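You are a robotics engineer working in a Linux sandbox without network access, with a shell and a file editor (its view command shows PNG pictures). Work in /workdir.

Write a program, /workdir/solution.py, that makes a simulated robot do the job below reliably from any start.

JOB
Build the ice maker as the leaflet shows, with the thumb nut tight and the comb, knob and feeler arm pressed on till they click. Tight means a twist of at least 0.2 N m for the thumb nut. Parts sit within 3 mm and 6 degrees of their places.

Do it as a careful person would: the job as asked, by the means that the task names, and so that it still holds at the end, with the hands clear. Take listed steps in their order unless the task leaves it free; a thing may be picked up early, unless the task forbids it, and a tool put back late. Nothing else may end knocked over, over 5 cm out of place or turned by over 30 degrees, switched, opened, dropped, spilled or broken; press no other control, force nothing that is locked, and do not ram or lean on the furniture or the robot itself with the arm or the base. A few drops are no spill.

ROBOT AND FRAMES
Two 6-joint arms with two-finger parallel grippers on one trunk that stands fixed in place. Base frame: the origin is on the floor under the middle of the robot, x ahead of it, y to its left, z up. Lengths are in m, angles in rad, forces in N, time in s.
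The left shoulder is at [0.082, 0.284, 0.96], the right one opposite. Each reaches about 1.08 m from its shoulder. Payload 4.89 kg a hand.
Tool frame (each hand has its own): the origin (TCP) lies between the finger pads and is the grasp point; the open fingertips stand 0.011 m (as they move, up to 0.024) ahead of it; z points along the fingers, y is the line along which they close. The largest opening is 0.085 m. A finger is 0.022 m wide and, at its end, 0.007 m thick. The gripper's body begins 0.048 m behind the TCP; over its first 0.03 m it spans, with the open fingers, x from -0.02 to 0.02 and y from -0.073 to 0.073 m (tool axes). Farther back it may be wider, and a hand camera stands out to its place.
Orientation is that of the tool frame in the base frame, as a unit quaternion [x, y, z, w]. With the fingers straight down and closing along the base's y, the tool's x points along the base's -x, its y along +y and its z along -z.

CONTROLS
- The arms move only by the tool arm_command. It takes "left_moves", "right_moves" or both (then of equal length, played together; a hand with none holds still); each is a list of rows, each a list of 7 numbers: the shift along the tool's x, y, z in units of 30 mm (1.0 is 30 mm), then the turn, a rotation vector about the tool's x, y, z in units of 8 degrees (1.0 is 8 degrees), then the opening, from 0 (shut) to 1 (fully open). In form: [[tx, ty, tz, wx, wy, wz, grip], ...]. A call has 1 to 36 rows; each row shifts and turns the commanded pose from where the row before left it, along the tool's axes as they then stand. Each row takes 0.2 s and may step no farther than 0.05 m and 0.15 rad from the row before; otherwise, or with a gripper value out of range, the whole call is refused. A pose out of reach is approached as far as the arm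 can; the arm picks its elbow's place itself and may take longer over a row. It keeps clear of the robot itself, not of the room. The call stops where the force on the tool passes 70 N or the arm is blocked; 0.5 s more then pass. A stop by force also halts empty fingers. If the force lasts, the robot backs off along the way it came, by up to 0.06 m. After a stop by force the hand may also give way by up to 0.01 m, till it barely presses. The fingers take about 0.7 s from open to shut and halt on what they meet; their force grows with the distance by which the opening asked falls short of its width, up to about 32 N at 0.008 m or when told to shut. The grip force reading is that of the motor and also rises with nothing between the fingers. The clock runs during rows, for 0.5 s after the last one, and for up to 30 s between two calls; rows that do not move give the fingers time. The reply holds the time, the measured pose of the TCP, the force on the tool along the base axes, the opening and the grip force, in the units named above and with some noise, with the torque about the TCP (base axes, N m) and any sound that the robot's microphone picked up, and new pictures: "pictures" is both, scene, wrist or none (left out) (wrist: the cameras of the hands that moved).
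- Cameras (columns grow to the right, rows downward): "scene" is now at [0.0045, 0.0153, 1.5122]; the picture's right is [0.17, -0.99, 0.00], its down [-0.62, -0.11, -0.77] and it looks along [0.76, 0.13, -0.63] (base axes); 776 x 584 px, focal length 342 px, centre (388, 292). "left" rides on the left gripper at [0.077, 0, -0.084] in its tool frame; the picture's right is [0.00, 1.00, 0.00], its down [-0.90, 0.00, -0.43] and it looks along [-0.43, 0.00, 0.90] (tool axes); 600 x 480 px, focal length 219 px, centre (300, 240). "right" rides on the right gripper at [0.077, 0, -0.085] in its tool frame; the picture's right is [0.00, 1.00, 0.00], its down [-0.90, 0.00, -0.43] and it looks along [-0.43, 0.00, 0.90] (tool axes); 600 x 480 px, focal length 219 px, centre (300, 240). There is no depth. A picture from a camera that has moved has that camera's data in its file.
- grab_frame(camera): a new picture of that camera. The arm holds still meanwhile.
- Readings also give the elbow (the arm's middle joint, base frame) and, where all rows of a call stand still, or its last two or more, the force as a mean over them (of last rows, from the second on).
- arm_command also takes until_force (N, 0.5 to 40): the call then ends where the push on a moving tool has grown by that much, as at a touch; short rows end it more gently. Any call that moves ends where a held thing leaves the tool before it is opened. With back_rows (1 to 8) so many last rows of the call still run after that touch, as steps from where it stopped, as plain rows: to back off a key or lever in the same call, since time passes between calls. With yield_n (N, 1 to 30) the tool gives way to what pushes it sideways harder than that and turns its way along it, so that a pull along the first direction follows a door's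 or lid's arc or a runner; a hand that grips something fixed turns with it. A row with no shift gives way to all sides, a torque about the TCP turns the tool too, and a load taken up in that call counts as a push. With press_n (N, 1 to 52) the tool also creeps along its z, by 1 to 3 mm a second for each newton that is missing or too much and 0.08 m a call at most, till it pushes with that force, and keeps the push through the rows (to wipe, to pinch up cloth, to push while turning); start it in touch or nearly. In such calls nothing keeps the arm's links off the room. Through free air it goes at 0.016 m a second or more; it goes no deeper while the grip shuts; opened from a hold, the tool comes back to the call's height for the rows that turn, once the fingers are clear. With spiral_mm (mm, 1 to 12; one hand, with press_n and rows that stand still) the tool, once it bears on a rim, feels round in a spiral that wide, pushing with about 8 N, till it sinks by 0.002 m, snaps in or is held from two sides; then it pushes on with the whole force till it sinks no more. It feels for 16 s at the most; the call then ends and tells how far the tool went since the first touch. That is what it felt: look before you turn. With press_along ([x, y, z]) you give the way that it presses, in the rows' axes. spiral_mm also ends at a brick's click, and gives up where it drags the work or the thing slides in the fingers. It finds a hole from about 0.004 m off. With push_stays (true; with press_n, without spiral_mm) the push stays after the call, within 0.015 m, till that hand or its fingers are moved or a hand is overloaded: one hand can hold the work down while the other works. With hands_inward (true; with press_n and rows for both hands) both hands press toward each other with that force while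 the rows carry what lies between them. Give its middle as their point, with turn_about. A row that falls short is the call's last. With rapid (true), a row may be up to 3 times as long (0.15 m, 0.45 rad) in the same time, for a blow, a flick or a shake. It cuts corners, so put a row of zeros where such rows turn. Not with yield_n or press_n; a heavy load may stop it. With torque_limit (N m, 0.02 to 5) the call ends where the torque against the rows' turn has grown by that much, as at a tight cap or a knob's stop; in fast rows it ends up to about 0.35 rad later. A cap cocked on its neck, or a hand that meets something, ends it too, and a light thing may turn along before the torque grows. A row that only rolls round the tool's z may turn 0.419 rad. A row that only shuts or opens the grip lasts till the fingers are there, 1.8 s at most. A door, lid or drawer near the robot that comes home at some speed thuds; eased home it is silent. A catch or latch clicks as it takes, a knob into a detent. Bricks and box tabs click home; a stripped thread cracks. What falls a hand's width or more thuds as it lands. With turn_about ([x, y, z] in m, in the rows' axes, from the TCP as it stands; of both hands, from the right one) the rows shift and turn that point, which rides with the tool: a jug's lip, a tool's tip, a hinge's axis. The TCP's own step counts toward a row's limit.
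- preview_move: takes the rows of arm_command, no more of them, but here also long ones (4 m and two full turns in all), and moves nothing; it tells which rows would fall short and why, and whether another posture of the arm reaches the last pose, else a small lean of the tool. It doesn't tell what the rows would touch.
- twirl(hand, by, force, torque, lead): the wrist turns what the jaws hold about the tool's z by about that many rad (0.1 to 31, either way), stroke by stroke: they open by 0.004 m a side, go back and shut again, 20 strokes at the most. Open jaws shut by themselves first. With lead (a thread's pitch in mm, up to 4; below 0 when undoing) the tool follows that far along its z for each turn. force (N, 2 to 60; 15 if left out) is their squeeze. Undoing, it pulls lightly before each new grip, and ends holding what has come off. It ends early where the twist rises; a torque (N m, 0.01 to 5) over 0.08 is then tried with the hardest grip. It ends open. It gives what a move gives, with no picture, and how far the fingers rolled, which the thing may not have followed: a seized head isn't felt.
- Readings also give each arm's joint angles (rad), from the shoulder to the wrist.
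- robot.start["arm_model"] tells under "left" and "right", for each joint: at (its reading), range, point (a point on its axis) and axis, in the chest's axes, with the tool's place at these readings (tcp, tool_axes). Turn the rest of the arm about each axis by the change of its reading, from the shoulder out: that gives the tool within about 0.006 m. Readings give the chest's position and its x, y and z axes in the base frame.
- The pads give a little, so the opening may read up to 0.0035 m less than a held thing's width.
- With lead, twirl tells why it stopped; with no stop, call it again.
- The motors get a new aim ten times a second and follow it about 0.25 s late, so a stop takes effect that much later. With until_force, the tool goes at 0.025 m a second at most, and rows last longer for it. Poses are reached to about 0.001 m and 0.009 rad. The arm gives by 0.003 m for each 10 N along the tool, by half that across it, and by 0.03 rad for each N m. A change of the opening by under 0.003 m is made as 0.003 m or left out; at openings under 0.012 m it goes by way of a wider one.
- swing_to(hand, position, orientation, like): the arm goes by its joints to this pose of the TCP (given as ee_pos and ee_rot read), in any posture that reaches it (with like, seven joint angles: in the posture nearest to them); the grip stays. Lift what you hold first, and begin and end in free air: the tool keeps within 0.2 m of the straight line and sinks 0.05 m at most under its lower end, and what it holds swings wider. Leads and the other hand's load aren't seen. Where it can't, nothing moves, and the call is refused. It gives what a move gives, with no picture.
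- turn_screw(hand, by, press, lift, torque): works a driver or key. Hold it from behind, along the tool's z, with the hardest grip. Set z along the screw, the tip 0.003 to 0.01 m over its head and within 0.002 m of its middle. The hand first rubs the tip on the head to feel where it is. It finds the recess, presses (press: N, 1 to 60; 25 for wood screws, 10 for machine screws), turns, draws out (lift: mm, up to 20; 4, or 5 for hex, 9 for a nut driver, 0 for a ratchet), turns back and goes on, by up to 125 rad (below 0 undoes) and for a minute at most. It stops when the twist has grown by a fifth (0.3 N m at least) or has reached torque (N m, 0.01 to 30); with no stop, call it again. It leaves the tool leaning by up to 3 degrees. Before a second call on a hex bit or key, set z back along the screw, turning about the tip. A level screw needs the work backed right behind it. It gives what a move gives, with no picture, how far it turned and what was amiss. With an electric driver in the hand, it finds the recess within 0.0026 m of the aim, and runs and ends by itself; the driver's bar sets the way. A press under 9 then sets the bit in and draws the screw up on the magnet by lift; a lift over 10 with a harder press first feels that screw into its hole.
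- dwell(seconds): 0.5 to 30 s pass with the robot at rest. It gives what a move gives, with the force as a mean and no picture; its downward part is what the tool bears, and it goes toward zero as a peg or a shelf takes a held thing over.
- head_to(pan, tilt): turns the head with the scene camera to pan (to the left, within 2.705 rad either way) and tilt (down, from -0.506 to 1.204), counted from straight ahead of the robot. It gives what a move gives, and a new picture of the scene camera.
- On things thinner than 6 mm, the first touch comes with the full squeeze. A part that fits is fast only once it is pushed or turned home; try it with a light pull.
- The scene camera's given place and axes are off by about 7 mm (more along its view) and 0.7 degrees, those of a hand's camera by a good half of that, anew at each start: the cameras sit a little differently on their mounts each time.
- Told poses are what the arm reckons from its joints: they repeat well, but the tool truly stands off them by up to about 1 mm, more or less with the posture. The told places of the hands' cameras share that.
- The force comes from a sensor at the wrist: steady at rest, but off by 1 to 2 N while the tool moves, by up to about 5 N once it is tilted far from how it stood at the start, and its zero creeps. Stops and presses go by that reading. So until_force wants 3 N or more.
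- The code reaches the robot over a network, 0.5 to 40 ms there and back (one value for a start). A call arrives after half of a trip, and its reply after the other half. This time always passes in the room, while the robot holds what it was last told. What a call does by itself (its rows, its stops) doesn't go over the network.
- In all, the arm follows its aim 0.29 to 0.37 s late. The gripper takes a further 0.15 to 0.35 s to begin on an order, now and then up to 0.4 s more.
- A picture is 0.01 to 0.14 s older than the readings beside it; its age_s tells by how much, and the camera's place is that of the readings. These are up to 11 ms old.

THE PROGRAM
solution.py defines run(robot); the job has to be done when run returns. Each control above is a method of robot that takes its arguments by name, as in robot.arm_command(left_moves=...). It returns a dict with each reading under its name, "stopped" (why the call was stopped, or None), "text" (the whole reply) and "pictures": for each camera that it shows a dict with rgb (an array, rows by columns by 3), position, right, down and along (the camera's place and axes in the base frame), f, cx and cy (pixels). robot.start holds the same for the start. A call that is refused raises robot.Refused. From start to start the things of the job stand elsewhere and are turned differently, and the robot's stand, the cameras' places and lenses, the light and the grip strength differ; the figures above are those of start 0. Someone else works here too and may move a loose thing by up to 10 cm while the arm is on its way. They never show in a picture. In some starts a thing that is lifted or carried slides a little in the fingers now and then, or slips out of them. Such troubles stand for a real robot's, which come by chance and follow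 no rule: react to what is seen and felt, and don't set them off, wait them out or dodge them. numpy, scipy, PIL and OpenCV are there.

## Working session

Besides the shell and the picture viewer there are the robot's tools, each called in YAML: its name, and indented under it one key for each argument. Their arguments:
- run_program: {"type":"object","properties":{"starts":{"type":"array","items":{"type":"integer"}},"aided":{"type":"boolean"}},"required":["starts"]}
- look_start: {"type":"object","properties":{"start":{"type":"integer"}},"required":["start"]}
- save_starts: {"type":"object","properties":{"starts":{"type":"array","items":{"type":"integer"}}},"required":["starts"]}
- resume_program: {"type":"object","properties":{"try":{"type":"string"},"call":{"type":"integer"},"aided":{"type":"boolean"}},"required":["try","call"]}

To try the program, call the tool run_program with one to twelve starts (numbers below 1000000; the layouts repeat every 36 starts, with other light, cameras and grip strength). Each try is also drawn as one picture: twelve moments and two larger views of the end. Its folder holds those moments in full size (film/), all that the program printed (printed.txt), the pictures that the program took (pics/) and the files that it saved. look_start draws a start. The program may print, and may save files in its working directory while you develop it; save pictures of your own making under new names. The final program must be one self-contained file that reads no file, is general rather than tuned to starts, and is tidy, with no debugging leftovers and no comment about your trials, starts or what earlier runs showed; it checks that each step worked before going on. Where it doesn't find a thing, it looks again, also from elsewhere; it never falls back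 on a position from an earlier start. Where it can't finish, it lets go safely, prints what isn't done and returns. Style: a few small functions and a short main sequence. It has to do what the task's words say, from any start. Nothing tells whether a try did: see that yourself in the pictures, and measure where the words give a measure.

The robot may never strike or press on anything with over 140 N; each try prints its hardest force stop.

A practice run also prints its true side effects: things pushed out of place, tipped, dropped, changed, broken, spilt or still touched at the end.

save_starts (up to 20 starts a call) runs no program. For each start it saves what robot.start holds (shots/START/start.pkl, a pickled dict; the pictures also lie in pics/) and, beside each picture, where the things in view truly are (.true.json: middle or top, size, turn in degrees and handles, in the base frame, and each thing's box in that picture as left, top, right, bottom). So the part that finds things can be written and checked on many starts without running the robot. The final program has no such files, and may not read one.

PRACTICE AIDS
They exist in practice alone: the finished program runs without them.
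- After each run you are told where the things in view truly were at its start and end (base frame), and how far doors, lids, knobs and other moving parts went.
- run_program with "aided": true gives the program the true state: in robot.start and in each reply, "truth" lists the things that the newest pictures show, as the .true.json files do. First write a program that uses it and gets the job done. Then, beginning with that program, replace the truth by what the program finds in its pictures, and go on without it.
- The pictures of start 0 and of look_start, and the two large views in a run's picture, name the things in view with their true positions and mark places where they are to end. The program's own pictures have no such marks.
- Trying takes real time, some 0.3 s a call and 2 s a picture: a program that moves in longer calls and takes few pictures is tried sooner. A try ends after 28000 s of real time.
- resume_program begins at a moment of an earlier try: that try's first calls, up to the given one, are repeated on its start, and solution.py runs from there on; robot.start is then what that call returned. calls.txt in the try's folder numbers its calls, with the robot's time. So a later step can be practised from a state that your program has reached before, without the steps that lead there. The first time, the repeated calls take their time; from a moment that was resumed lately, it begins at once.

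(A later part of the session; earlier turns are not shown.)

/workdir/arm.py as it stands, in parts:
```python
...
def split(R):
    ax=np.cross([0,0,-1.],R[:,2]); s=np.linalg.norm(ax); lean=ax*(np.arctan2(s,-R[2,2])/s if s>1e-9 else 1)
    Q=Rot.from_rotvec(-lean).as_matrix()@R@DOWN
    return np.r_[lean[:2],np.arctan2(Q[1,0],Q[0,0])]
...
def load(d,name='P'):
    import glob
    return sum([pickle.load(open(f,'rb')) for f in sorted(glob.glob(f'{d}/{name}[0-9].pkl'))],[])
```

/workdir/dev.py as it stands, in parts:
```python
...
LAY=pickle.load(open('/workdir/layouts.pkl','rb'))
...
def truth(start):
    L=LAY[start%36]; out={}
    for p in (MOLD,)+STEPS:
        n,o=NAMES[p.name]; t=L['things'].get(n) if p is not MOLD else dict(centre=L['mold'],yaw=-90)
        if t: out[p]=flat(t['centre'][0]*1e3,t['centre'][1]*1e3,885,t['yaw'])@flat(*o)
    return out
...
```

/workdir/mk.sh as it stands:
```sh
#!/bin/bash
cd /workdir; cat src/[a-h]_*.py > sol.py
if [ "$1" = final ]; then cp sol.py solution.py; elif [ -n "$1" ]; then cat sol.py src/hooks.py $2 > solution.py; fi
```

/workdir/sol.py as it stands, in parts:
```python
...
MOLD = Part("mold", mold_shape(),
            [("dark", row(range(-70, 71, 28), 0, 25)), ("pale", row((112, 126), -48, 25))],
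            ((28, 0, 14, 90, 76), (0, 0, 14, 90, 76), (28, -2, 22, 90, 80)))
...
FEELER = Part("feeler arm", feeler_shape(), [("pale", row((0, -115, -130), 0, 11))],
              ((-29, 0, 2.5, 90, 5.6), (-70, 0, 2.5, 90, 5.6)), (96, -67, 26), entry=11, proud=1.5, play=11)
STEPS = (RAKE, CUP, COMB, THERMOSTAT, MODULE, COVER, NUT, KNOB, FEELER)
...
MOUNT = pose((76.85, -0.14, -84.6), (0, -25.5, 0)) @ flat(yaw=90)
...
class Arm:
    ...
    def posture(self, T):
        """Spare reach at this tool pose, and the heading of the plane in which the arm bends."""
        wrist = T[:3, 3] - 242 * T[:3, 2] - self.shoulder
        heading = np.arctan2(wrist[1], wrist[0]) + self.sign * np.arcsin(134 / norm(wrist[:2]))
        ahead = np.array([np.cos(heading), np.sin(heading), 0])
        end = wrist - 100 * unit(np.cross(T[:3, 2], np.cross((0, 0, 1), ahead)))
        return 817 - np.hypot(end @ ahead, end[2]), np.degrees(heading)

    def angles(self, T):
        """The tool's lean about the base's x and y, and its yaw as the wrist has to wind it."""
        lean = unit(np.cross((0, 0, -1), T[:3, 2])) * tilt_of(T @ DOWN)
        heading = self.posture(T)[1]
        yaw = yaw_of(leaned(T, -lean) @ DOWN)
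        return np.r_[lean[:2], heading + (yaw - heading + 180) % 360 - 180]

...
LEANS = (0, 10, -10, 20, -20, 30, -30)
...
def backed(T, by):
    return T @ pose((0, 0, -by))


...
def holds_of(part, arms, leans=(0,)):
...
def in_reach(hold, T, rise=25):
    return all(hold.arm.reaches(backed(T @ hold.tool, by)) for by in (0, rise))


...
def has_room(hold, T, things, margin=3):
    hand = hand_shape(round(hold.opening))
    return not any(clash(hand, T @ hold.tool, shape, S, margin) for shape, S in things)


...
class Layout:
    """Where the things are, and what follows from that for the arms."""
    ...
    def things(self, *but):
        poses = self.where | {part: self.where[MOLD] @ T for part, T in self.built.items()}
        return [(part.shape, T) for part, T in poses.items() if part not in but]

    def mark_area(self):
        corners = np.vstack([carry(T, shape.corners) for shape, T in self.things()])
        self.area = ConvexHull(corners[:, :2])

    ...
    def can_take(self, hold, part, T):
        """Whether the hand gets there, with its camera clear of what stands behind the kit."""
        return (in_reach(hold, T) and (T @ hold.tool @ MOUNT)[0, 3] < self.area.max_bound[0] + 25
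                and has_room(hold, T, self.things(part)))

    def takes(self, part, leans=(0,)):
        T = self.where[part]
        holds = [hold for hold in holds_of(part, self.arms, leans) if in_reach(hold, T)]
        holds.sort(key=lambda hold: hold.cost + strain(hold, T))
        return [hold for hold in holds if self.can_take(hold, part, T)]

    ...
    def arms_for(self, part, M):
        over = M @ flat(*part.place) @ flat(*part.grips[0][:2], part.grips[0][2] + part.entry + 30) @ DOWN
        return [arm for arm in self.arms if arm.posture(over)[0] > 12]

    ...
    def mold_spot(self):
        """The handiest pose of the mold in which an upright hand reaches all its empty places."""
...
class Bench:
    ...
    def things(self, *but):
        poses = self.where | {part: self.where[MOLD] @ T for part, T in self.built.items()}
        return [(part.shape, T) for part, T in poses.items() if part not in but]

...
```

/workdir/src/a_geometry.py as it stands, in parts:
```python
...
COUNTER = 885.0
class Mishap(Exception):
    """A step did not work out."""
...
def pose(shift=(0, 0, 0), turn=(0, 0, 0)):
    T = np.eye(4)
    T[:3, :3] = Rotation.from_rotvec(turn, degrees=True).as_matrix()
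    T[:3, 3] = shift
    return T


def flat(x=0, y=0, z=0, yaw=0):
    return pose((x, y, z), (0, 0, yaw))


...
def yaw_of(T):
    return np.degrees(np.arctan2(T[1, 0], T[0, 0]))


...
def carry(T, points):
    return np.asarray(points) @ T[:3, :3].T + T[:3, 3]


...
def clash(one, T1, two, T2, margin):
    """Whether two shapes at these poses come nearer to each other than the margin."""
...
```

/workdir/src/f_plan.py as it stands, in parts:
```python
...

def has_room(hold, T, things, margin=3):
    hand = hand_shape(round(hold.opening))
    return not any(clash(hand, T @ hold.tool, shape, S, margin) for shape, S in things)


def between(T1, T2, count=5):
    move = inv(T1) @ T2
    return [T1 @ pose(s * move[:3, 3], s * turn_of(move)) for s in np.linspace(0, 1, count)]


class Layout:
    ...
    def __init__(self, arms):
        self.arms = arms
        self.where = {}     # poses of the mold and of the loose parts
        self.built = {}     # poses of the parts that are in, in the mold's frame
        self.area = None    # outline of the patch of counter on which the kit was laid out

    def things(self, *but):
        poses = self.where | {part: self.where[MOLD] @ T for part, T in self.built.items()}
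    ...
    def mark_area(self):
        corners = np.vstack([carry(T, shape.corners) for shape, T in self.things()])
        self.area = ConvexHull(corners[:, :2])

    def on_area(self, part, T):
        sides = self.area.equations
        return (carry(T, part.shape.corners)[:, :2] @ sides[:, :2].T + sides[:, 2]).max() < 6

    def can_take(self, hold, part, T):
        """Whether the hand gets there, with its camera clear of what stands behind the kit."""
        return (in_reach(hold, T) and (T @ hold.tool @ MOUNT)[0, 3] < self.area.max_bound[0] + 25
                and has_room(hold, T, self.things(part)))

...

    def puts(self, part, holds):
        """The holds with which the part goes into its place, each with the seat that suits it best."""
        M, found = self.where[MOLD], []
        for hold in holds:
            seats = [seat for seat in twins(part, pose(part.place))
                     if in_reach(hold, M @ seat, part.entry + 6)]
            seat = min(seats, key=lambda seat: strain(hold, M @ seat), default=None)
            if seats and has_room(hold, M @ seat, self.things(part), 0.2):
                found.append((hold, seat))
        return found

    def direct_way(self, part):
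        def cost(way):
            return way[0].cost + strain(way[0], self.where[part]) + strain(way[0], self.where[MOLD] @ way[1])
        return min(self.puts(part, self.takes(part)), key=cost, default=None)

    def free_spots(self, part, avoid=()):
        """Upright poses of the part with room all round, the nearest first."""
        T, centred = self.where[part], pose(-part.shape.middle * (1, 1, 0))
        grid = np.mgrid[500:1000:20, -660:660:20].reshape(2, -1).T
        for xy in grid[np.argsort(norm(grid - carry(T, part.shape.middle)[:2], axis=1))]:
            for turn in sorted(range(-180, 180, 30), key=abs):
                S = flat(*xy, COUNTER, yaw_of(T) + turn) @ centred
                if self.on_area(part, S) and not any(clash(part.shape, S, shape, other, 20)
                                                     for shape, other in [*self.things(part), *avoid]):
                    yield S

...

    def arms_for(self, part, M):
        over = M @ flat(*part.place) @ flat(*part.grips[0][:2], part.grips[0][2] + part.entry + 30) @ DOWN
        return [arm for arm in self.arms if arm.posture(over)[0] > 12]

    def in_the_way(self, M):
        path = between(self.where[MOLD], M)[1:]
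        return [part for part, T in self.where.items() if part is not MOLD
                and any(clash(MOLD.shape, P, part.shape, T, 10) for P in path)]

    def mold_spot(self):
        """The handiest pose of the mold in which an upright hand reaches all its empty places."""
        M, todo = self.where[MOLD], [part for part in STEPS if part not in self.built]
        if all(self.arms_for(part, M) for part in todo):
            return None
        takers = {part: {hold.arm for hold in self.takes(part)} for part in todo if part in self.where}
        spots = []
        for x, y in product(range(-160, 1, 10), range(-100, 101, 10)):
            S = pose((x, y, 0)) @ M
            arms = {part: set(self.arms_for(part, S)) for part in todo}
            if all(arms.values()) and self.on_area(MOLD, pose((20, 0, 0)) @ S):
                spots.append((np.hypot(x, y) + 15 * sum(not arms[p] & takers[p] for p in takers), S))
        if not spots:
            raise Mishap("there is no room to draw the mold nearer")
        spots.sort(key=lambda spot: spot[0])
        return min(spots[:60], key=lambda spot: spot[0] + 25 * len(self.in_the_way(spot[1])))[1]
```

View /workdir/start0/pics/000_scene.png

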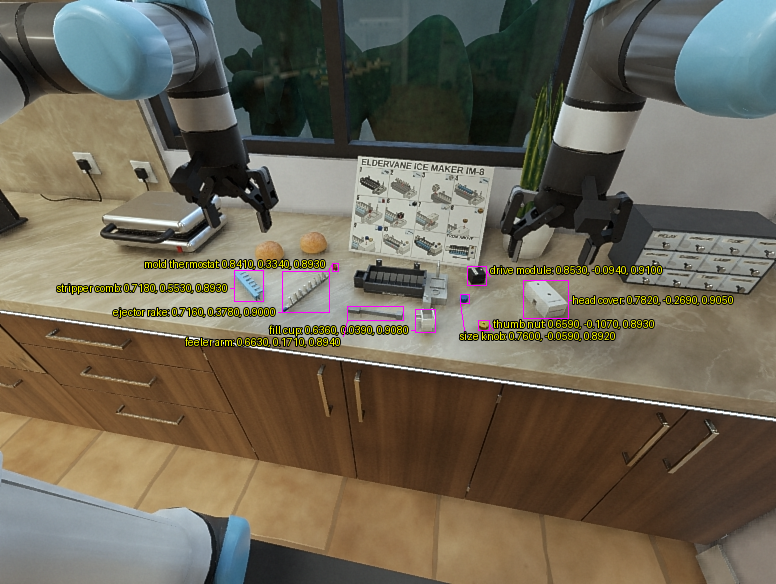

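```bash
cd /workdir && ls runs/011_start0 runs/011_start0/film; cat layouts.txt | head -50; cat runs/011_start0/printed.txt | head
```

```text
runs/011_start0:
calls.txt
film
film.png
log.txt
pics
printed.txt
solution.py
views0.pkl

runs/011_start0/film:
00_0s.png
01_18s.png
02_62s.png
03_78s.png
04_111s.png
05_133s.png
06_166s.png
07_195s.png
08_246s.png
09_288s.png
10_461s.png
11_538s.png
0 [0.168, 0.686] [342, 219, 219] 9
    drive module     [0.853, -0.094, 0.91] [0.045, 0.04, 0.051] 21.0 0 [0.885, 0.936]
    ejector rake     [0.716, 0.378, 0.9] [0.183, 0.012, 0.031] 158.0 0 [0.885, 0.916]
    feeler arm       [0.663, 0.171, 0.894] [0.148, 0.016, 0.018] -92.0 0 [0.885, 0.903]
    fill cup         [0.636, 0.039, 0.908] [0.044, 0.038, 0.046] 102.0 0 [0.885, 0.931]
    head cover       [0.782, -0.269, 0.905] [0.054, 0.104, 0.04] -66.0 0 [0.885, 0.925]
    mold thermostat  [0.841, 0.334, 0.893] [0.016, 0.016, 0.016] 44.0 0 [0.885, 0.901]
    size knob        [0.76, -0.059, 0.892] [0.022, 0.022, 0.015] -51.0 0 [0.885, 0.9]
    stripper comb    [0.718, 0.553, 0.893] [0.15, 0.03, 0.017] -129.0 0 [0.885, 0.902]
    thumb nut        [0.659, -0.107, 0.893] [0.025, 0.024, 0.017] 66.0 0 [0.885, 0.902]
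1 [-0.119, 0.716] [374, 219, 219] 9
    drive module     [0.809, -0.301, 0.91] [0.045, 0.04, 0.051] -135.0 0 [0.885, 0.936]
    ejector rake     [0.716, 0.147, 0.9] [0.183, 0.012, 0.031] -51.0 0 [0.885, 0.916]
    feeler arm       [0.754, -0.137, 0.894] [0.148, 0.016, 0.018] 109.0 0 [0.885, 0.903]
    fill cup         [0.833, 0.13, 0.908] [0.044, 0.038, 0.046] -26.0 0 [0.885, 0.931]
    head cover       [0.857, -0.446, 0.905] [0.054, 0.104, 0.04] -111.0 0 [0.885, 0.925]
    mold thermostat  [0.803, 0.245, 0.893] [0.016, 0.016, 0.016] -174.0 0 [0.885, 0.901]
    size knob        [0.746, 0.013, 0.892] [0.022, 0.022, 0.015] 99.0 0 [0.885, 0.9]
    stripper comb    [0.934, 0.179, 0.893] [0.15, 0.03, 0.017] 77.0 0 [0.885, 0.902]
    thumb nut        [0.924, -0.303, 0.893] [0.025, 0.024, 0.017] 63.0 0 [0.885, 0.902]
2 [0.035, 0.695] [402, 219, 219] 10
    drive module     [0.802, -0.127, 0.91] [0.045, 0.04, 0.051] 71.0 0 [0.885, 0.936]
    ejector rake     [0.702, 0.383, 0.9] [0.183, 0.012, 0.031] 73.0 0 [0.885, 0.916]
    feeler arm       [0.688, 0.137, 0.894] [0.148, 0.016, 0.018] 129.0 0 [0.885, 0.903]
    fill cup         [0.837, 0.34, 0.908] [0.044, 0.038, 0.046] -156.0 0 [0.885, 0.931]
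    head cover       [0.833, -0.272, 0.905] [0.054, 0.104, 0.04] -93.0 0 [0.885, 0.925]
    ice mold         [0.824, 0.07, 0.926] [0.264, 0.134, 0.083] -90.0 0 [0.885, 0.968]
    mold thermostat  [0.847, 0.266, 0.893] [0.016, 0.016, 0.016] 68.0 0 [0.885, 0.901]
    size knob        [0.69, -0.039, 0.892] [0.022, 0.022, 0.015] 54.0 0 [0.885, 0.9]
    stripper comb    [0.744, 0.253, 0.893] [0.15, 0.03, 0.017] 8.0 0 [0.885, 0.902]
    thumb nut        [0.885, -0.155, 0.893] [0.025, 0.024, 0.017] -64.0 0 [0.885, 0.902]
3 [0.049, 0.503] [329, 219, 219] 9
    drive module     [0.849, -0.172, 0.91] [0.045, 0.04, 0.051] -63.0 0 [0.885, 0.936]
    ejector rake     [0.719, 0.363, 0.9] [0.183, 0.012, 0.031] -87.0 0 [0.885, 0.916]
    feeler arm       [0.778, -0.023, 0.894] [0.148, 0.016, 0.018] 89.0 0 [0.885, 0.903]
    fill cup         [0.72, 0.211, 0.908] [0.044, 0.038, 0.046] -45.0 0 [0.885, 0.931]
    head cover       [0.875, -0.275, 0.905] [0.054, 0.104, 0.04] -61.0 0 [0.885, 0.925]
    mold thermostat  [0.88, 0.27, 0.893] [0.016, 0.016, 0.016] 141.0 0 [0.885, 0.901]
    size knob        [0.777, -0.157, 0.892] [0.022, 0.022, 0.015] -8.0 0 [0.885, 0.9]
    stripper comb    [0.791, 0.441, 0.893] [0.15, 0.03, 0.017] -99.0 0 [0.885, 0.902]
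    thumb nut        [0.874, -0.097, 0.893] [0.025, 0.024, 0.017] -71.0 0 [0.885, 0.902]
4 [0.075, 0.7] [352, 219, 219] 9
    drive module     [0.807, -0.201, 0.91] [0.045, 0.04, 0.051] 128.0 0 [0.885, 0.936]
    ejector rake     [0.667, 0.265, 0.9] [0.183, 0.012, 0.031] 105.0 0 [0.885, 0.916]
    feeler arm       [0.665, 0.076, 0.894] [0.148, 0.016, 0.018] -56.0 0 [0.885, 0.903]
    fill cup         [0.894, 0.243, 0.908] [0.044, 0.038, 0.046] 45.0 0 [0.885, 0.931]
    head cover       [0.839, -0.329, 0.905] [0.054, 0.104, 0.04] -74.0 0 [0.885, 0.925]
    mold thermostat  [0.833, 0.276, 0.893] [0.016, 0.016, 0.016] 53.0 0 [0.885, 0.901]
    size knob        [0.687, -0.06, 0.892] [0.022, 0.022, 0.015] -59.0 0 [0.885, 0.9]
    stripper comb    [0.704, 0.424, 0.893] [0.15, 0.03, 0.017] 13.0 0 [0.885, 0.902]
```

```bash
cd /workdir && ./mk.sh && cat > dbg.py <<'E'
from dev import *
class R: start=pickle.load(open('shots/0/start.pkl','rb'))
arms=[Arm(R,s) for s in ('left','right')]
for s in (10,16,29,31):
    L=Layout(arms); L.where=truth(s); L.mark_area()
    M=L.mold_spot()
    if M is not None: L.where[MOLD]=M
    for p in STEPS[:-1]:
        L.built[p]=pose(p.place); L.where.pop(p,None)
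    M=L.where[MOLD]; T=L.where[FEELER]
    print(s,M[:3,3],T[:3,3],yaw_of(T), [a.side for a in L.arms_for(FEELER,M)])
    for h in holds_of(FEELER,arms):
        G=M@pose(FEELER.place)
        print('  ',h.arm.side,h.tool[:3,3].round(),'put',np.round(h.arm.posture(backed(G@h.tool,17))),h.arm.angles(G@h.tool).round(),in_reach(h,G,17),has_room(h,G,L.things(FEELER),.2),'take',np.round(h.arm.posture(backed(T@h.tool,25))),h.arm.angles(T@h.tool).round(),L.can_take(h,FEELER,T))
    print('  takes',len(L.takes(FEELER,LEANS)))
E
python dbg.py
```

```text
10 [794.6  73.3 885. ] [692.55 -74.91 885.  ] -92.99999999999999 ['left', 'right']
   left [-29.  -0.  26.] put [103. -22.] [ 0.  0. 90.] True True take [107. -27.] [ 0. -0. 87.] False
   left [-29.   0.  26.] put [103. -22.] [ -0.   0. -90.] True True take [107. -27.] [ -0.   0. -93.] False
   left [-70.  -0.  26.] put [123. -19.] [ 0.  0. 90.] True True take [128. -24.] [ 0. -0. 87.] False
   left [-70.   0.  26.] put [123. -19.] [ -0.   0. -90.] True True take [128. -24.] [ -0.   0. -93.] False
   right [-29.  -0.  26.] put [97. 23.] [ 0.  0. 90.] True True take [156.  20.] [ 0. -0. 87.] False
   right [-29.   0.  26.] put [97. 23.] [ -0.   0. -90.] True True take [156.  20.] [ -0.   0. -93.] False
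   right [-70.  -0.  26.] put [75. 26.] [ 0.  0. 90.] True True take [134.  23.] [ 0. -0. 87.] False
   right [-70.   0.  26.] put [75. 26.] [ -0.   0. -90.] True True take [134.  23.] [ -0.   0. -93.] False
  takes 0
16 [794.6  73.3 885. ] [693.03 -44.04 885.  ] -104.0 ['left', 'right']
   left [-29.  -0.  26.] put [103. -22.] [ 0.  0. 90.] True True take [119. -24.] [ 0. -0. 76.] False
   left [-29.   0.  26.] put [103. -22.] [ -0.   0. -90.] True True take [119. -24.] [  -0.    0. -104.] False
   left [-70.  -0.  26.] put [123. -19.] [ 0.  0. 90.] True True take [132. -21.] [ 0. -0. 76.] False
   left [-70.   0.  26.] put [123. -19.] [ -0.   0. -90.] True True take [132. -21.] [  -0.    0. -104.] False
   right [-29.  -0.  26.] put [97. 23.] [ 0.  0. 90.] True True take [136.  22.] [ 0. -0. 76.] False
   right [-29.   0.  26.] put [97. 23.] [ -0.   0. -90.] True True take [136.  22.] [  -0.    0. -104.] False
   right [-70.  -0.  26.] put [75. 26.] [ 0.  0. 90.] True True take [107.  25.] [ 0. -0. 76.] False
   right [-70.   0.  26.] put [75. 26.] [ -0.   0. -90.] True True take [107.  25.] [  -0.    0. -104.] False
  takes 0
29 [844.6 -56.7 885. ] [766.57 -82.98 885.  ] 70.0 ['right']
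   left [-29.  -0.  26.] put [ -8. -29.] [ 0.  0. 90.] False True take [ 21. -28.] [  -0.    0. -110.] False
   left [-29.   0.  26.] put [ -8. -29.] [ -0.   0. -90.] False True take [ 21. -28.] [ 0. -0. 70.] False
   left [-70.  -0.  26.] put [ 16. -26.] [ 0.  0. 90.] True True take [  9. -31.] [  -0.    0. -110.] False
   left [-70.   0.  26.] put [ 16. -26.] [ -0.   0. -90.] True True take [  9. -31.] [ 0. -0. 70.] False
   right [-29.  -0.  26.] put [112.  12.] [ 0.  0. 90.] True True take [131.  14.] [  -0.    0. -110.] False
   right [-29.   0.  26.] put [112.  12.] [ -0.   0. -90.] True True take [131.  14.] [ 0. -0. 70.] False
   right [-70.  -0.  26.] put [96. 15.] [ 0.  0. 90.] True True take [158.  11.] [  -0.    0. -110.] False
   right [-70.   0.  26.] put [96. 15.] [ -0.   0. -90.] True True take [158.  11.] [ 0. -0. 70.] False
  takes 0
31 [824.6  13.3 885. ] [757.81  32.64 885.  ] -98.00000000000001 ['left', 'right']
   left [-29.  -0.  26.] put [ 47. -25.] [ 0.  0. 90.] True True take [106. -17.] [ 0. -0. 82.] False
   left [-29.   0.  26.] put [ 47. -25.] [ -0.   0. -90.] True True take [106. -17.] [ -0.   0. -98.] False
   left [-70.  -0.  26.] put [ 69. -22.] [ 0.  0. 90.] True True take [118. -14.] [ 0. -0. 82.] False
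   left [-70.   0.  26.] put [ 69. -22.] [ -0.   0. -90.] True True take [118. -14.] [ -0.   0. -98.] False
   right [-29.  -0.  26.] put [101.  18.] [ 0.  0. 90.] True True take [45. 25.] [ 0. -0. 82.] False
   right [-29.   0.  26.] put [101.  18.] [ -0.   0. -90.] True True take [45. 25.] [ -0.   0. -98.] False
   right [-70.  -0.  26.] put [81. 21.] [ 0.  0. 90.] True True take [18. 28.] [ 0. -0. 82.] False
   right [-70.   0.  26.] put [81. 21.] [ -0.   0. -90.] True True take [18. 28.] [ -0.   0. -98.] False
  takes 0
```

```bash
cd /workdir && cat > dbg.py <<'E'
from dev import *
im=np.full((700,1300,3),255,np.uint8)
xs=[]
for s in range(36):
    t=truth(s); M=t[MOLD]; c=carry(M,MOLD.shape.middle)
    for p,T in t.items():
        P=carry(T,p.shape.corners)[:,:2]; xs.append((P.min(0),P.max(0)))
        q=P-c[:2]; h=cv2.convexHull(np.c_[650-q[:,1],350-q[:,0]].astype(np.int32))
        cv2.polylines(im,[h],True,(0,0,0) if p is MOLD else tuple(int(v) for v in np.random.default_rng(STEPS.index(p)).integers(0,220,3)),1)
for x in range(-300,301,100): cv2.line(im,(0,350-x),(20,350-x),(0,0,0)); cv2.putText(im,str(x),(22,355-x),0,.4,(0,0,0))
xs=np.array(xs); print(xs[:,0].min(0),xs[:,1].max(0))
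cv2.imwrite('v/all.png',im)
print(LAY[0].keys())
E
python dbg.py; ls shots/0/pics; python -c "
import json;d=json.load(open('/workdir/shots/0/pics/000_scene.true.json'));print(str(d)[:1500])"
```

```text
[ 550.9  -532.56] [966.44 620.51]
dict_keys(['mold', 'things'])
000_left.json
000_left.png
000_left.true.json
000_right.json
000_right.png
000_right.true.json
000_scene.json
000_scene.png
000_scene.true.json
{'time_s': 0.0, 'things': [{'name': 'ejector rake', 'centre': [0.716, 0.378, 0.9], 'size': [0.183, 0.012, 0.031], 'yaw': 158.0, 'tilt': 0, 'foot_top_z': [0.885, 0.916], 'box': [282, 271, 329, 312]}, {'name': 'fill cup', 'centre': [0.636, 0.039, 0.908], 'size': [0.044, 0.038, 0.046], 'yaw': 102.0, 'tilt': 0, 'foot_top_z': [0.885, 0.931], 'box': [415, 309, 435, 332]}, {'name': 'mold thermostat', 'centre': [0.841, 0.334, 0.893], 'size': [0.016, 0.016, 0.016], 'yaw': 44.0, 'tilt': 0, 'foot_top_z': [0.885, 0.901], 'box': [332, 263, 338, 271]}, {'name': 'drive module', 'centre': [0.853, -0.094, 0.91], 'size': [0.045, 0.04, 0.051], 'yaw': 21.0, 'tilt': 0, 'foot_top_z': [0.885, 0.936], 'box': [467, 266, 486, 285]}, {'name': 'head cover', 'centre': [0.782, -0.269, 0.905], 'size': [0.054, 0.104, 0.04], 'yaw': -66.0, 'tilt': 0, 'foot_top_z': [0.885, 0.925], 'box': [523, 280, 568, 318]}, {'name': 'stripper comb', 'centre': [0.718, 0.553, 0.893], 'size': [0.15, 0.03, 0.017], 'yaw': -129.0, 'tilt': 0, 'foot_top_z': [0.885, 0.902], 'box': [234, 270, 263, 301]}, {'name': 'thumb nut', 'centre': [0.659, -0.107, 0.893], 'size': [0.025, 0.024, 0.017], 'yaw': 66.0, 'tilt': 0, 'foot_top_z': [0.885, 0.902], 'box': [478, 320, 489, 330]}, {'name': 'size knob', 'centre': [0.76, -0.059, 0.892], 'size': [0.022, 0.022, 0.015], 'yaw': -51.0, 'tilt': 0, 'foot_top_z': [0.885, 0.9], 'box': [460, 294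, 469, 303]}, {'name': 'feeler arm', 'centre': [0.663, 0.171, 0.894], 'size': [0.148, 0.016, 0.018], 'yaw': -92
```

View /workdir/v/all.png

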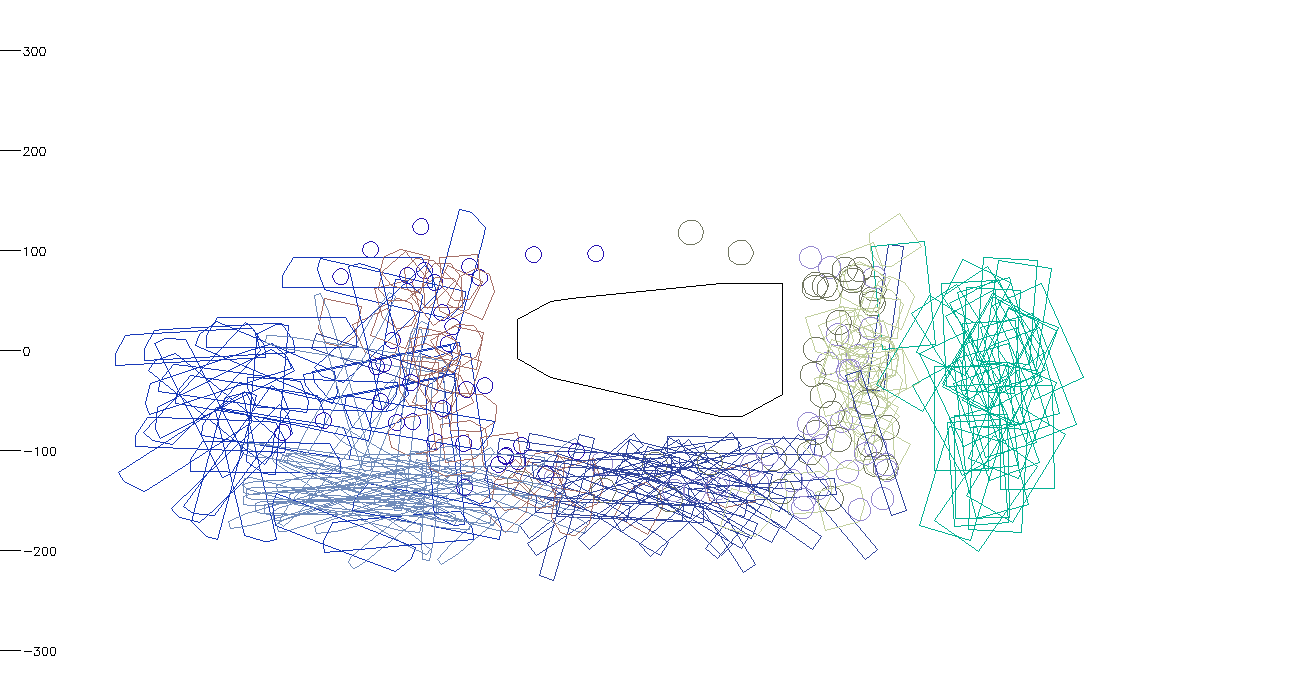

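```bash
cd /workdir && cp -r src src_old && python - <<'E'
import re
def sub(fn,a,b):
    s=open(fn).read(); assert s.count(a)==1,(fn,a,s.count(a)); open(fn,'w').write(s.replace(a,b))
f='src/f_plan.py'
sub(f,'''        self.area = None    # outline of the patch of counter on which the kit was laid out
''','''        self.area = None    # outline of the patch of counter on which the kit was laid out
        self.back = np.inf  # the x beyond which tall things may stand
''')
sub(f,'''        self.area = ConvexHull(corners[:, :2])
''','''        self.area = ConvexHull(corners[:, :2])
        self.back = carry(self.where[MOLD], MOLD.shape.middle)[0] + 110
''')
sub(f,'''        return (in_reach(hold, T) and (T @ hold.tool @ MOUNT)[0, 3] < self.area.max_bound[0] + 25
''','''        return (in_reach(hold, T) and (T @ hold.tool @ MOUNT)[0, 3] < self.back
''')
sub(f,'''def has_room(hold, T, things, margin=3):''','''def has_room(hold, T, things, margin=2.4):''')
s=open(f).read()
a=s.index('    def free_spots'); b=s.index('    def arms_for')
s=s[:a]+'''    def hemmed_in(self, part, T, M):
        """Whether the part would be struck as the mold goes to M, or be out of grasp beside it."""
        finished = [(MOLD.shape, M)] + [(other.shape, M @ pose(other.place)) for other in STEPS]
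        path = between(self.where[MOLD], M)[1:] if M is not self.where[MOLD] else ()
        return (any(clash(MOLD.shape, P, part.shape, T, 10) for P in path)
                or not any(has_room(hold, T, finished, 5) for hold in holds_of(part, self.arms[:1])))

    def free_spots(self, part, T, M):
        """Upright poses of the part with room all round, the nearest to T first."""
        centred = pose(-part.shape.middle * (1, 1, 0))
        grid = np.mgrid[500:1000:20, -660:660:20].reshape(2, -1).T
        for xy in grid[np.argsort(norm(grid - carry(T, part.shape.middle)[:2], axis=1))]:
            for turn in sorted(range(-180, 180, 30), key=abs):
                S = flat(*xy, COUNTER, yaw_of(T) + turn) @ centred
                if (self.on_area(part, S) and not any(clash(part.shape, S, *thing, 20) for thing in self.things(part))
                        and not self.hemmed_in(part, S, M)):
                    yield S

    def relay(self, part, M):
        """A hold and a spot to set the part down at, from where it can be put into a mold at M."""
        takes = self.takes(part, LEANS)
        puts = [hold for hold, _ in self.puts(part, holds_of(part, self.arms), M)]
        for S in self.free_spots(part, self.where[part], M) if takes and puts else ():
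            if any(in_reach(hold, S, 50) and self.can_take(hold, part, S) for hold in puts):
                for hold in takes:
                    if self.can_take(hold, part, S):
                        return hold, S
        raise Mishap(f"there is no way to bring the {part.name} to hand")

'''+s[b:]
a=s.index('    def in_the_way'); b=s.index('    def mold_spot')
s=s[:a]+'''    def in_the_way(self, M):
        return [part for part, T in self.where.items() if part is not MOLD and self.hemmed_in(part, T, M)]

'''+s[b:]
open(f,'w').write(s)
sub(f,'''    def puts(self, part, holds):
        """The holds with which the part goes into its place, each with the seat that suits it best."""
        M, found = self.where[MOLD], []
''','''    def puts(self, part, holds, M):
        """The holds with which the part goes into a mold at M, each with the seat that suits it best."""
        maker, found = [(MOLD.shape, np.eye(4)), *((p.shape, T) for p, T in self.built.items())], []
''')
sub(f,'has_room(hold, M @ seat, self.things(part), 0.2)','has_room(hold, seat, maker, 0.2)')
sub(f,'self.puts(part, self.takes(part))','self.puts(part, self.takes(part), self.where[MOLD])')
sub(f,'''for part in todo):
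            return None''','''for part in todo):
            return M''')
E
cat > dry.py <<'E'
from dev import *
import sys
class R: start=pickle.load(open('shots/0/start.pkl','rb'))
arms=[Arm(R,s) for s in ('left','right')]
for s in map(int,sys.argv[1:]) if sys.argv[1:] else range(36):
    t0=time.time(); L=Layout(arms); L.where=truth(s); out=[]
    miss=[p.name for p in STEPS if p not in L.where]; L.mark_area()
    try:
        M=L.mold_spot()
        for p in L.in_the_way(M):
            h,S_=L.relay(p,M); out.append('clear:%s(%s%d,%d)'%(p.name.split()[-1],h.arm.side[0],h.cost,norm((S_-L.where[p])[:2,3]))); L.where[p]=S_
        if M is not L.where[MOLD]:
            out.append('pull%s'%(M-L.where[MOLD])[:2,3].round())
            h=[h for h in L.takes(MOLD,LEANS) if L.can_take(h,MOLD,M)][0]; out.append('%s%d'%(h.arm.side[0],h.cost)); L.where[MOLD]=M
        for p in STEPS:
            if p not in L.where: continue
            w=L.direct_way(p)
            if not w:
                h,S_=L.relay(p,M); out.append('relay:%s(%s%d,%d)'%(p.name.split()[-1],h.arm.side[0],h.cost,norm((S_-L.where[p])[:2,3]))); L.where[p]=S_; w=L.direct_way(p)
            if w[0].cost: out.append('alt:'+p.name.split()[-1])
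            L.built[p]=w[1]; del L.where[p]
    except (Mishap,IndexError) as e: out.append('FAIL %r'%e)
    print(s,*out,miss or '','%.0fs'%(time.time()-t0),flush=True)
E
./mk.sh && python dry.py
```

```text
0  1s
1 clear:arm(r0,121) pull[-40.  10.] r0 relay:comb(l80,183) relay:thermostat(l0,118)  7s
2 pull[-40. -10.] l0  3s
3 clear:arm(l0,305) pull[-90. -10.] l80  3s
4 pull[-20.   0.] l0  3s
5 clear:nut(l0,45) pull[-40. -10.] l0 relay:knob(r80,27)  4s
6 alt:rake relay:comb(l0,160) relay:thermostat(l80,116)  3s
7 pull[  0. -10.] r0 relay:cup(l0,120) relay:comb(l150,145)  4s
8 clear:nut(l0,29) clear:arm(l0,61) pull[-40. -10.] l0 relay:comb(l150,19) alt:arm  6s
9 clear:arm(r0,37) pull[-40. -10.] l0  3s
10 clear:arm(l0,285) pull[-40. -10.] l0  3s
11 alt:rake relay:module(r80,13)  1s
12 pull[-30. -30.] l0 relay:nut(r160,124)  4s
13 alt:rake relay:thermostat(l0,154) relay:module(r0,10)  3s
14 relay:nut(r0,38)  2s
15 pull[-40. -30.] r0 relay:comb(l160,138) ['thermostat'] 3s
16 clear:arm(l0,28) pull[-40. -10.] l0  3s
17 alt:rake relay:thermostat(l0,26)  2s
18 relay:comb(l150,226) relay:thermostat(l80,186) relay:module(r0,9)  7s
19 pull[-30. -30.] l0  3s
20 pull[-20.   0.] r0 relay:comb(l0,40) relay:nut(r80,42)  4s
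21 clear:nut(l0,32) pull[-40. -10.] l0  5s
22 alt:rake relay:thermostat(l0,56)  3s
23 pull[-20.   0.] l0 relay:comb(l0,2) relay:module(r0,7)  3s
24 pull[-20.   0.] l0 relay:thermostat(l80,28)  4s
25 pull[-20.   0.] l0  3s
26 relay:rake(l0,66) alt:rake relay:thermostat(l0,105)  4s
27  1s
28 relay:rake(l0,105)  1s
29 clear:arm(r0,38) pull[-40.  10.] r0 relay:rake(l80,147) alt:rake relay:comb(l310,198)  5s
30 pull[-10.  20.] r0 relay:comb(l0,131) relay:thermostat(l80,110)  7s
31 clear:module(r0,158) clear:knob(l0,33) clear:arm(l0,80) pull[-70.   0.] l160  6s
32 alt:rake  1s
33 pull[-40.  10.] r0 relay:comb(l0,50) relay:thermostat(l0,128)  7s
34 pull[-40.  10.] r0 relay:rake(l0,151) relay:comb(l0,378) relay:thermostat(l0,20)  6s
35 pull[-50.   0.] l0 relay:nut(r80,24)  4s
```

```bash
cd /workdir && wc -l src/*.py && sed -n 55,175p src/f_plan.py && grep -n "twirl" -B1 -A3 runs/011_start0/log.txt | head -30; tail -50 runs/011_start0/log.txt | cut -c1-260
```

```text
  155 src/a_geometry.py
  112 src/b_parts.py
  153 src/c_vision.py
  109 src/d_search.py
  105 src/e_arm.py
  162 src/f_plan.py
  112 src/g_bench.py
   24 src/hooks.py
  932 total

def between(T1, T2, count=5):
    move = inv(T1) @ T2
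    return [T1 @ pose(s * move[:3, 3], s * turn_of(move)) for s in np.linspace(0, 1, count)]


class Layout:
    """Where the things are, and what follows from that for the arms."""

    def __init__(self, arms):
        self.arms = arms
        self.where = {}     # poses of the mold and of the loose parts
        self.built = {}     # poses of the parts that are in, in the mold's frame
        self.area = None    # outline of the patch of counter on which the kit was laid out
        self.back = np.inf  # the x beyond which tall things may stand

    def things(self, *but):
        poses = self.where | {part: self.where[MOLD] @ T for part, T in self.built.items()}
        return [(part.shape, T) for part, T in poses.items() if part not in but]

    def mark_area(self):
        corners = np.vstack([carry(T, shape.corners) for shape, T in self.things()])
        self.area = ConvexHull(corners[:, :2])
        self.back = carry(self.where[MOLD], MOLD.shape.middle)[0] + 110

    def on_area(self, part, T):
        sides = self.area.equations
        return (carry(T, part.shape.corners)[:, :2] @ sides[:, :2].T + sides[:, 2]).max() < 6

    def can_take(self, hold, part, T):
        """Whether the hand gets there, with its camera clear of what stands behind the kit."""
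        return (in_reach(hold, T) and (T @ hold.tool @ MOUNT)[0, 3] < self.back
                and has_room(hold, T, self.things(part)))

    def takes(self, part, leans=(0,)):
        T = self.where[part]
        holds = [hold for hold in holds_of(part, self.arms, leans) if in_reach(hold, T)]
        holds.sort(key=lambda hold: hold.cost + strain(hold, T))
        return [hold for hold in holds if self.can_take(hold, part, T)]

    def puts(self, part, holds, M):
        """The holds with which the part goes into a mold at M, each with the seat that suits it best."""
        maker, found = [(MOLD.shape, np.eye(4)), *((p.shape, T) for p, T in self.built.items())], []
        for hold in holds:
            seats = [seat for seat in twins(part, pose(part.place))
                     if in_reach(hold, M @ seat, part.entry + 6)]
            seat = min(seats, key=lambda seat: strain(hold, M @ seat), default=None)
            if seats and has_room(hold, seat, maker, 0.2):
                found.append((hold, seat))
        return found

    def direct_way(self, part):
        def cost(way):
            return way[0].cost + strain(way[0], self.where[part]) + strain(way[0], self.where[MOLD] @ way[1])
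        return min(self.puts(part, self.takes(part), self.where[MOLD]), key=cost, default=None)

    def hemmed_in(self, part, T, M):
        """Whether the part would be struck as the mold goes to M, or be out of grasp beside it."""
        finished = [(MOLD.shape, M)] + [(other.shape, M @ pose(other.place)) for other in STEPS]
        path = between(self.where[MOLD], M)[1:] if M is not self.where[MOLD] else ()
        return (any(clash(MOLD.shape, P, part.shape, T, 10) for P in path)
                or not any(has_room(hold, T, finished, 5) for hold in holds_of(part, self.arms[:1])))

    def free_spots(self, part, T, M):
        """Upright poses of the part with room all round, the nearest to T first."""
        centred = pose(-part.shape.middle * (1, 1, 0))
        grid = np.mgrid[500:1000:20, -660:660:20].reshape(2, -1).T
        for xy in grid[np.argsort(norm(grid - carry(T, part.shape.middle)[:2], axis=1))]:
            for turn in sorted(range(-180, 180, 30), key=abs):
                S = flat(*xy, COUNTER, yaw_of(T) + turn) @ centred
                if (self.on_area(part, S) and not any(clash(part.shape, S, *thing, 20) for thing in self.things(part))
                        and not self.hemmed_in(part, S, M)):
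                    yield S

    def relay(self, part, M):
        """A hold and a spot to set the part down at, from where it can be put into a mold at M."""
        takes = self.takes(part, LEANS)
        puts = [hold for hold, _ in self.puts(part, holds_of(part, self.arms), M)]
        for S in self.free_spots(part, self.where[part], M) if takes and puts else ():
            if any(in_reach(hold, S, 50) and self.can_take(hold, part, S) for hold in puts):
                for hold in takes:
                    if self.can_take(hold, part, S):
                        return hold, S
        raise Mishap(f"there is no way to bring the {part.name} to hand")

    def arms_for(self, part, M):
        over = M @ flat(*part.place) @ flat(*part.grips[0][:2], part.grips[0][2] + part.entry + 30) @ DOWN
        return [arm for arm in self.arms if arm.posture(over)[0] > 12]

    def in_the_way(self, M):
        return [part for part, T in self.where.items() if part is not MOLD and self.hemmed_in(part, T, M)]

    def mold_spot(self):
        """The handiest pose of the mold in which an upright hand reaches all its empty places."""
        M, todo = self.where[MOLD], [part for part in STEPS if part not in self.built]
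        if all(self.arms_for(part, M) for part in todo):
            return M
        takers = {part: {hold.arm for hold in self.takes(part)} for part in todo if part in self.where}
        spots = []
        for x, y in product(range(-160, 1, 10), range(-100, 101, 10)):
            S = pose((x, y, 0)) @ M
            arms = {part: set(self.arms_for(part, S)) for part in todo}
            if all(arms.values()) and self.on_area(MOLD, pose((20, 0, 0)) @ S):
                spots.append((np.hypot(x, y) + 15 * sum(not arms[p] & takers[p] for p in takers), S))
        if not spots:
            raise Mishap("there is no room to draw the mold nearer")
        spots.sort(key=lambda spot: spot[0])
        return min(spots[:60], key=lambda spot: spot[0] + 25 * len(self.in_the_way(spot[1])))[1]
strokes: 4
stopped: the twist at the wrist rose to the torque asked for [  0.59   0.1    4.67   0.2   -0.05 -22.53]
    l 496.7 [824.1  18.4 981.6] [ -0.6  -1.4 -22.4] w36.1/0 F [-0.7 -0.6  0. ] T [0.09, -0.13, -0.01]   
    l 498.0 [ 823.1   18.6 1009.5] [ -0.6  -1.4 -22.4] w36.1/0 F [-0.6 -0.4 -0.3] T [0.07, -0.12, -0.02]   
    l 499.6 [ 823.1   18.6 1009.4] [ -0.6  -1.4 -22.4] w85.1/0 F [-0.5 -0.3 -0.6] T [0.06, -0.12, -0.02]   
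    l 500.5 [ 823.1   18.6 1009.4] [ -0.6  -1.4 -22.4] w85.1/0 F [-0.4 -0.3 -0.6] T [0.06, -0.1, -0.02]   
  view 42
placed thumb nut 0.756957596015065 [115.87  36.91  68.01  -0.64  -1.7   52.26]
===== size knob 210
    l 504.6 [ 760.1  -59.6 1008.8] [ 0.2 -0.2 51.2] w85.1/0 F [ 0.   0.  -0.1] T [0.01, -0.04, -0.01]   
    l 505.4 [ 760.2  -59.5 1008.8] [ 0.2 -0.2 51.2] w85.1/0 F [ 0.1  0.  -0.2] T [0.01, -0.02, -0.02]   
  view 43
local 0.8498120503626607 [-0.58 -1.03 -0.09 -0.    0.   18.37]
    l 507.4 [760.1 -60.7 927.7] [-0.1  0.2 51.4] w33.4/0 F [-0.7 -0.3  0.5] T [0.05, -0.15, -0.01]   
    l 508.3 [760.1 -60.7 927.8] [-0.1  0.2 51.4] w33.4/0 F [-0.7 -0.4  0.5] T [0.06, -0.14, -0.01]   
  view 44
close 0.7903939180346327 [-0.59 -0.82 -0.26  0.03 -0.01 -0.  ] [759.59 -60.09 884.78   0.05  -0.03 -23.59]
    l 509.2 [760.  -59.6 927.9] [-0.1  0.2 51.4] w33.4/0 F [-0.9 -0.3  0.4] T [0.06, -0.17, -0.01]   
    l 510.1 [758.7 -59.9 927.4] [-0.  -0.3 51.4] w33.4/0 F [-0.4 -0.4  0.5] T [0.06, -0.09, -0.02]   
    l 510.9 [759.7 -59.8 928.7] [-0.1 -0.4 51.4] w33.4/0 F [-0.8 -0.8  0.4] T [0.11, -0.16, -0.03]   
    l 511.8 [759.8 -59.8 928. ] [-0.2  0.2 51.4] w33.4/0 F [-0.8 -0.3  0.4] T [0.06, -0.15, -0.02]   
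    l 512.7 [759.7 -59.8 927.9] [-0.1  0.2 51.4] w33.4/0 F [-0.6 -0.5  0.4] T [0.08, -0.12, -0.02]   
    l 514.5 [759.8 -60.7 910.9] [-0.1  0.2 51.4] w33.4/0 F [-0.9  0.   0.6] T [0.0, -0.16, -0.02]   
    l 516.0 [759.6 -60.8 910.9] [ 0.3 -0.1 51.4] w21.7/32 F [-0.7  0.   0.7] T [0.0, -0.11, -0.01]   
width 21.7 22.2
    l 518.7 [ 779.    14.5 1011.5] [ 0.   0.2 -0.1] w21.7/32 F [-0.6 -0.4  0.2] T [0.07, -0.14, -0.02]   
    l 519.5 [ 779.    14.4 1011.5] [ 0.   0.2 -0.1] w21.7/32 F [-0.7 -0.3  0.2] T [0.06, -0.15, -0.02]   
  view 45
held 0.45 [ 0.3   0.74 -1.06 -0.74  0.23 -0.  ] mold 0.8 [-0.15  0.32 -0.4  -0.01 -0.1  -0.04] [786.46 134.06 884.57  -0.11   0.12 -89.86]
    l 520.5 [776.9  15.1 990.8] [ 0.2 -0.9  0.3] w21.7/32 F [-0.3 -0.2  0.3] T [0.05, -0.08, -0.02]   
    l 521.4 [777.2  15.2 990.6] [ 0.2 -0.9  0.3] w21.7/32 F [-0.3 -0.3  0.6] T [0.06, -0.08, -0.02]   
  view 46
held 0.48 [ 0.03 -0.01  0.09 -3.53  0.92  0.  ] mold 0.79 [-0.12  0.4   0.08  0.06  0.13  0.04] [786.86 134.17 884.65   0.04   0.17 -89.82]
    l 522.3 [775.9  14.7 988.6] [ 0.4 -4.6  0.3] w21.7/32 F [-0.3  0.1  0.6] T [-0.02, -0.06, -0.03]   
    l 525.0 [776.2  14.8 979.1] [ 0.4 -4.5  0.5] w21.7/32 F [0.  0.2 2.4] T [-0.02, -0.03, -0.03] stopped in row 11 (left hand): the force on the tool changed by as much as was asked; the commanded pose now lies on the row's line, as far along as the tool got 
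seat [-0.21  0.23  2.79 -0.14  0.13  0.26]
    l 527.3 [776.1  14.6 978.4] [ 0.2 -4.8  0. ] w21.7/32 F [-2.6  0.6 10. ] T [0.01, 0.04, -0.02]   
press 10 [ 0.07  0.22  2.11  0.16 -0.05 -0.2 ] False
    l 529.6 [776.9  14.7 977. ] [ 0.1 -5.2  0.1] w21.7/32 F [-2.3  1.6 19.7] T [-0.02, -0.01, -0.01]  {'heard': 'snap'} 
press 20 [ 0.28  1.16  0.73  0.46 -0.25 -0.09] False
    l 531.8 [777.2  14.5 975.8] [ 0.1 -5.3  0.1] w21.7/32 F [-6.7  2.3 28.3] T [0.07, 0.03, 0.01]   
press 30 [ 0.57  1.45 -0.46  0.57 -0.28 -0.09] False
    l 533.9 [777.2  14.5 975.9] [ 0.  -5.3  0.1] w34.6/0 F [-0.2 -0.3  0.3] T [0.04, -0.06, -0.02]   
    l 535.2 [774.9  14.3 992. ] [ 0.  -4.8  0.1] w34.6/0 F [ 0.1 -0.1 -0.2] T [0.02, -0.03, -0.04]   
    l 536.7 [775.   15.  992.3] [ 0.  -4.8  0.1] w85.1/0 F [-0.2 -0.1 -0.3] T [0.02, -0.07, -0.04]   
    l 537.5 [775.   15.  992.3] [ 0.  -4.8  0.1] w85.1/0 F [ 0.  -0.2 -0.4] T [0.03, -0.04, -0.03]   
  view 47
placed size knob 0.8129966152463364 [119.83  -7.24  66.     1.69  -0.67  14.88]
===== feeler arm 234
no plan
```

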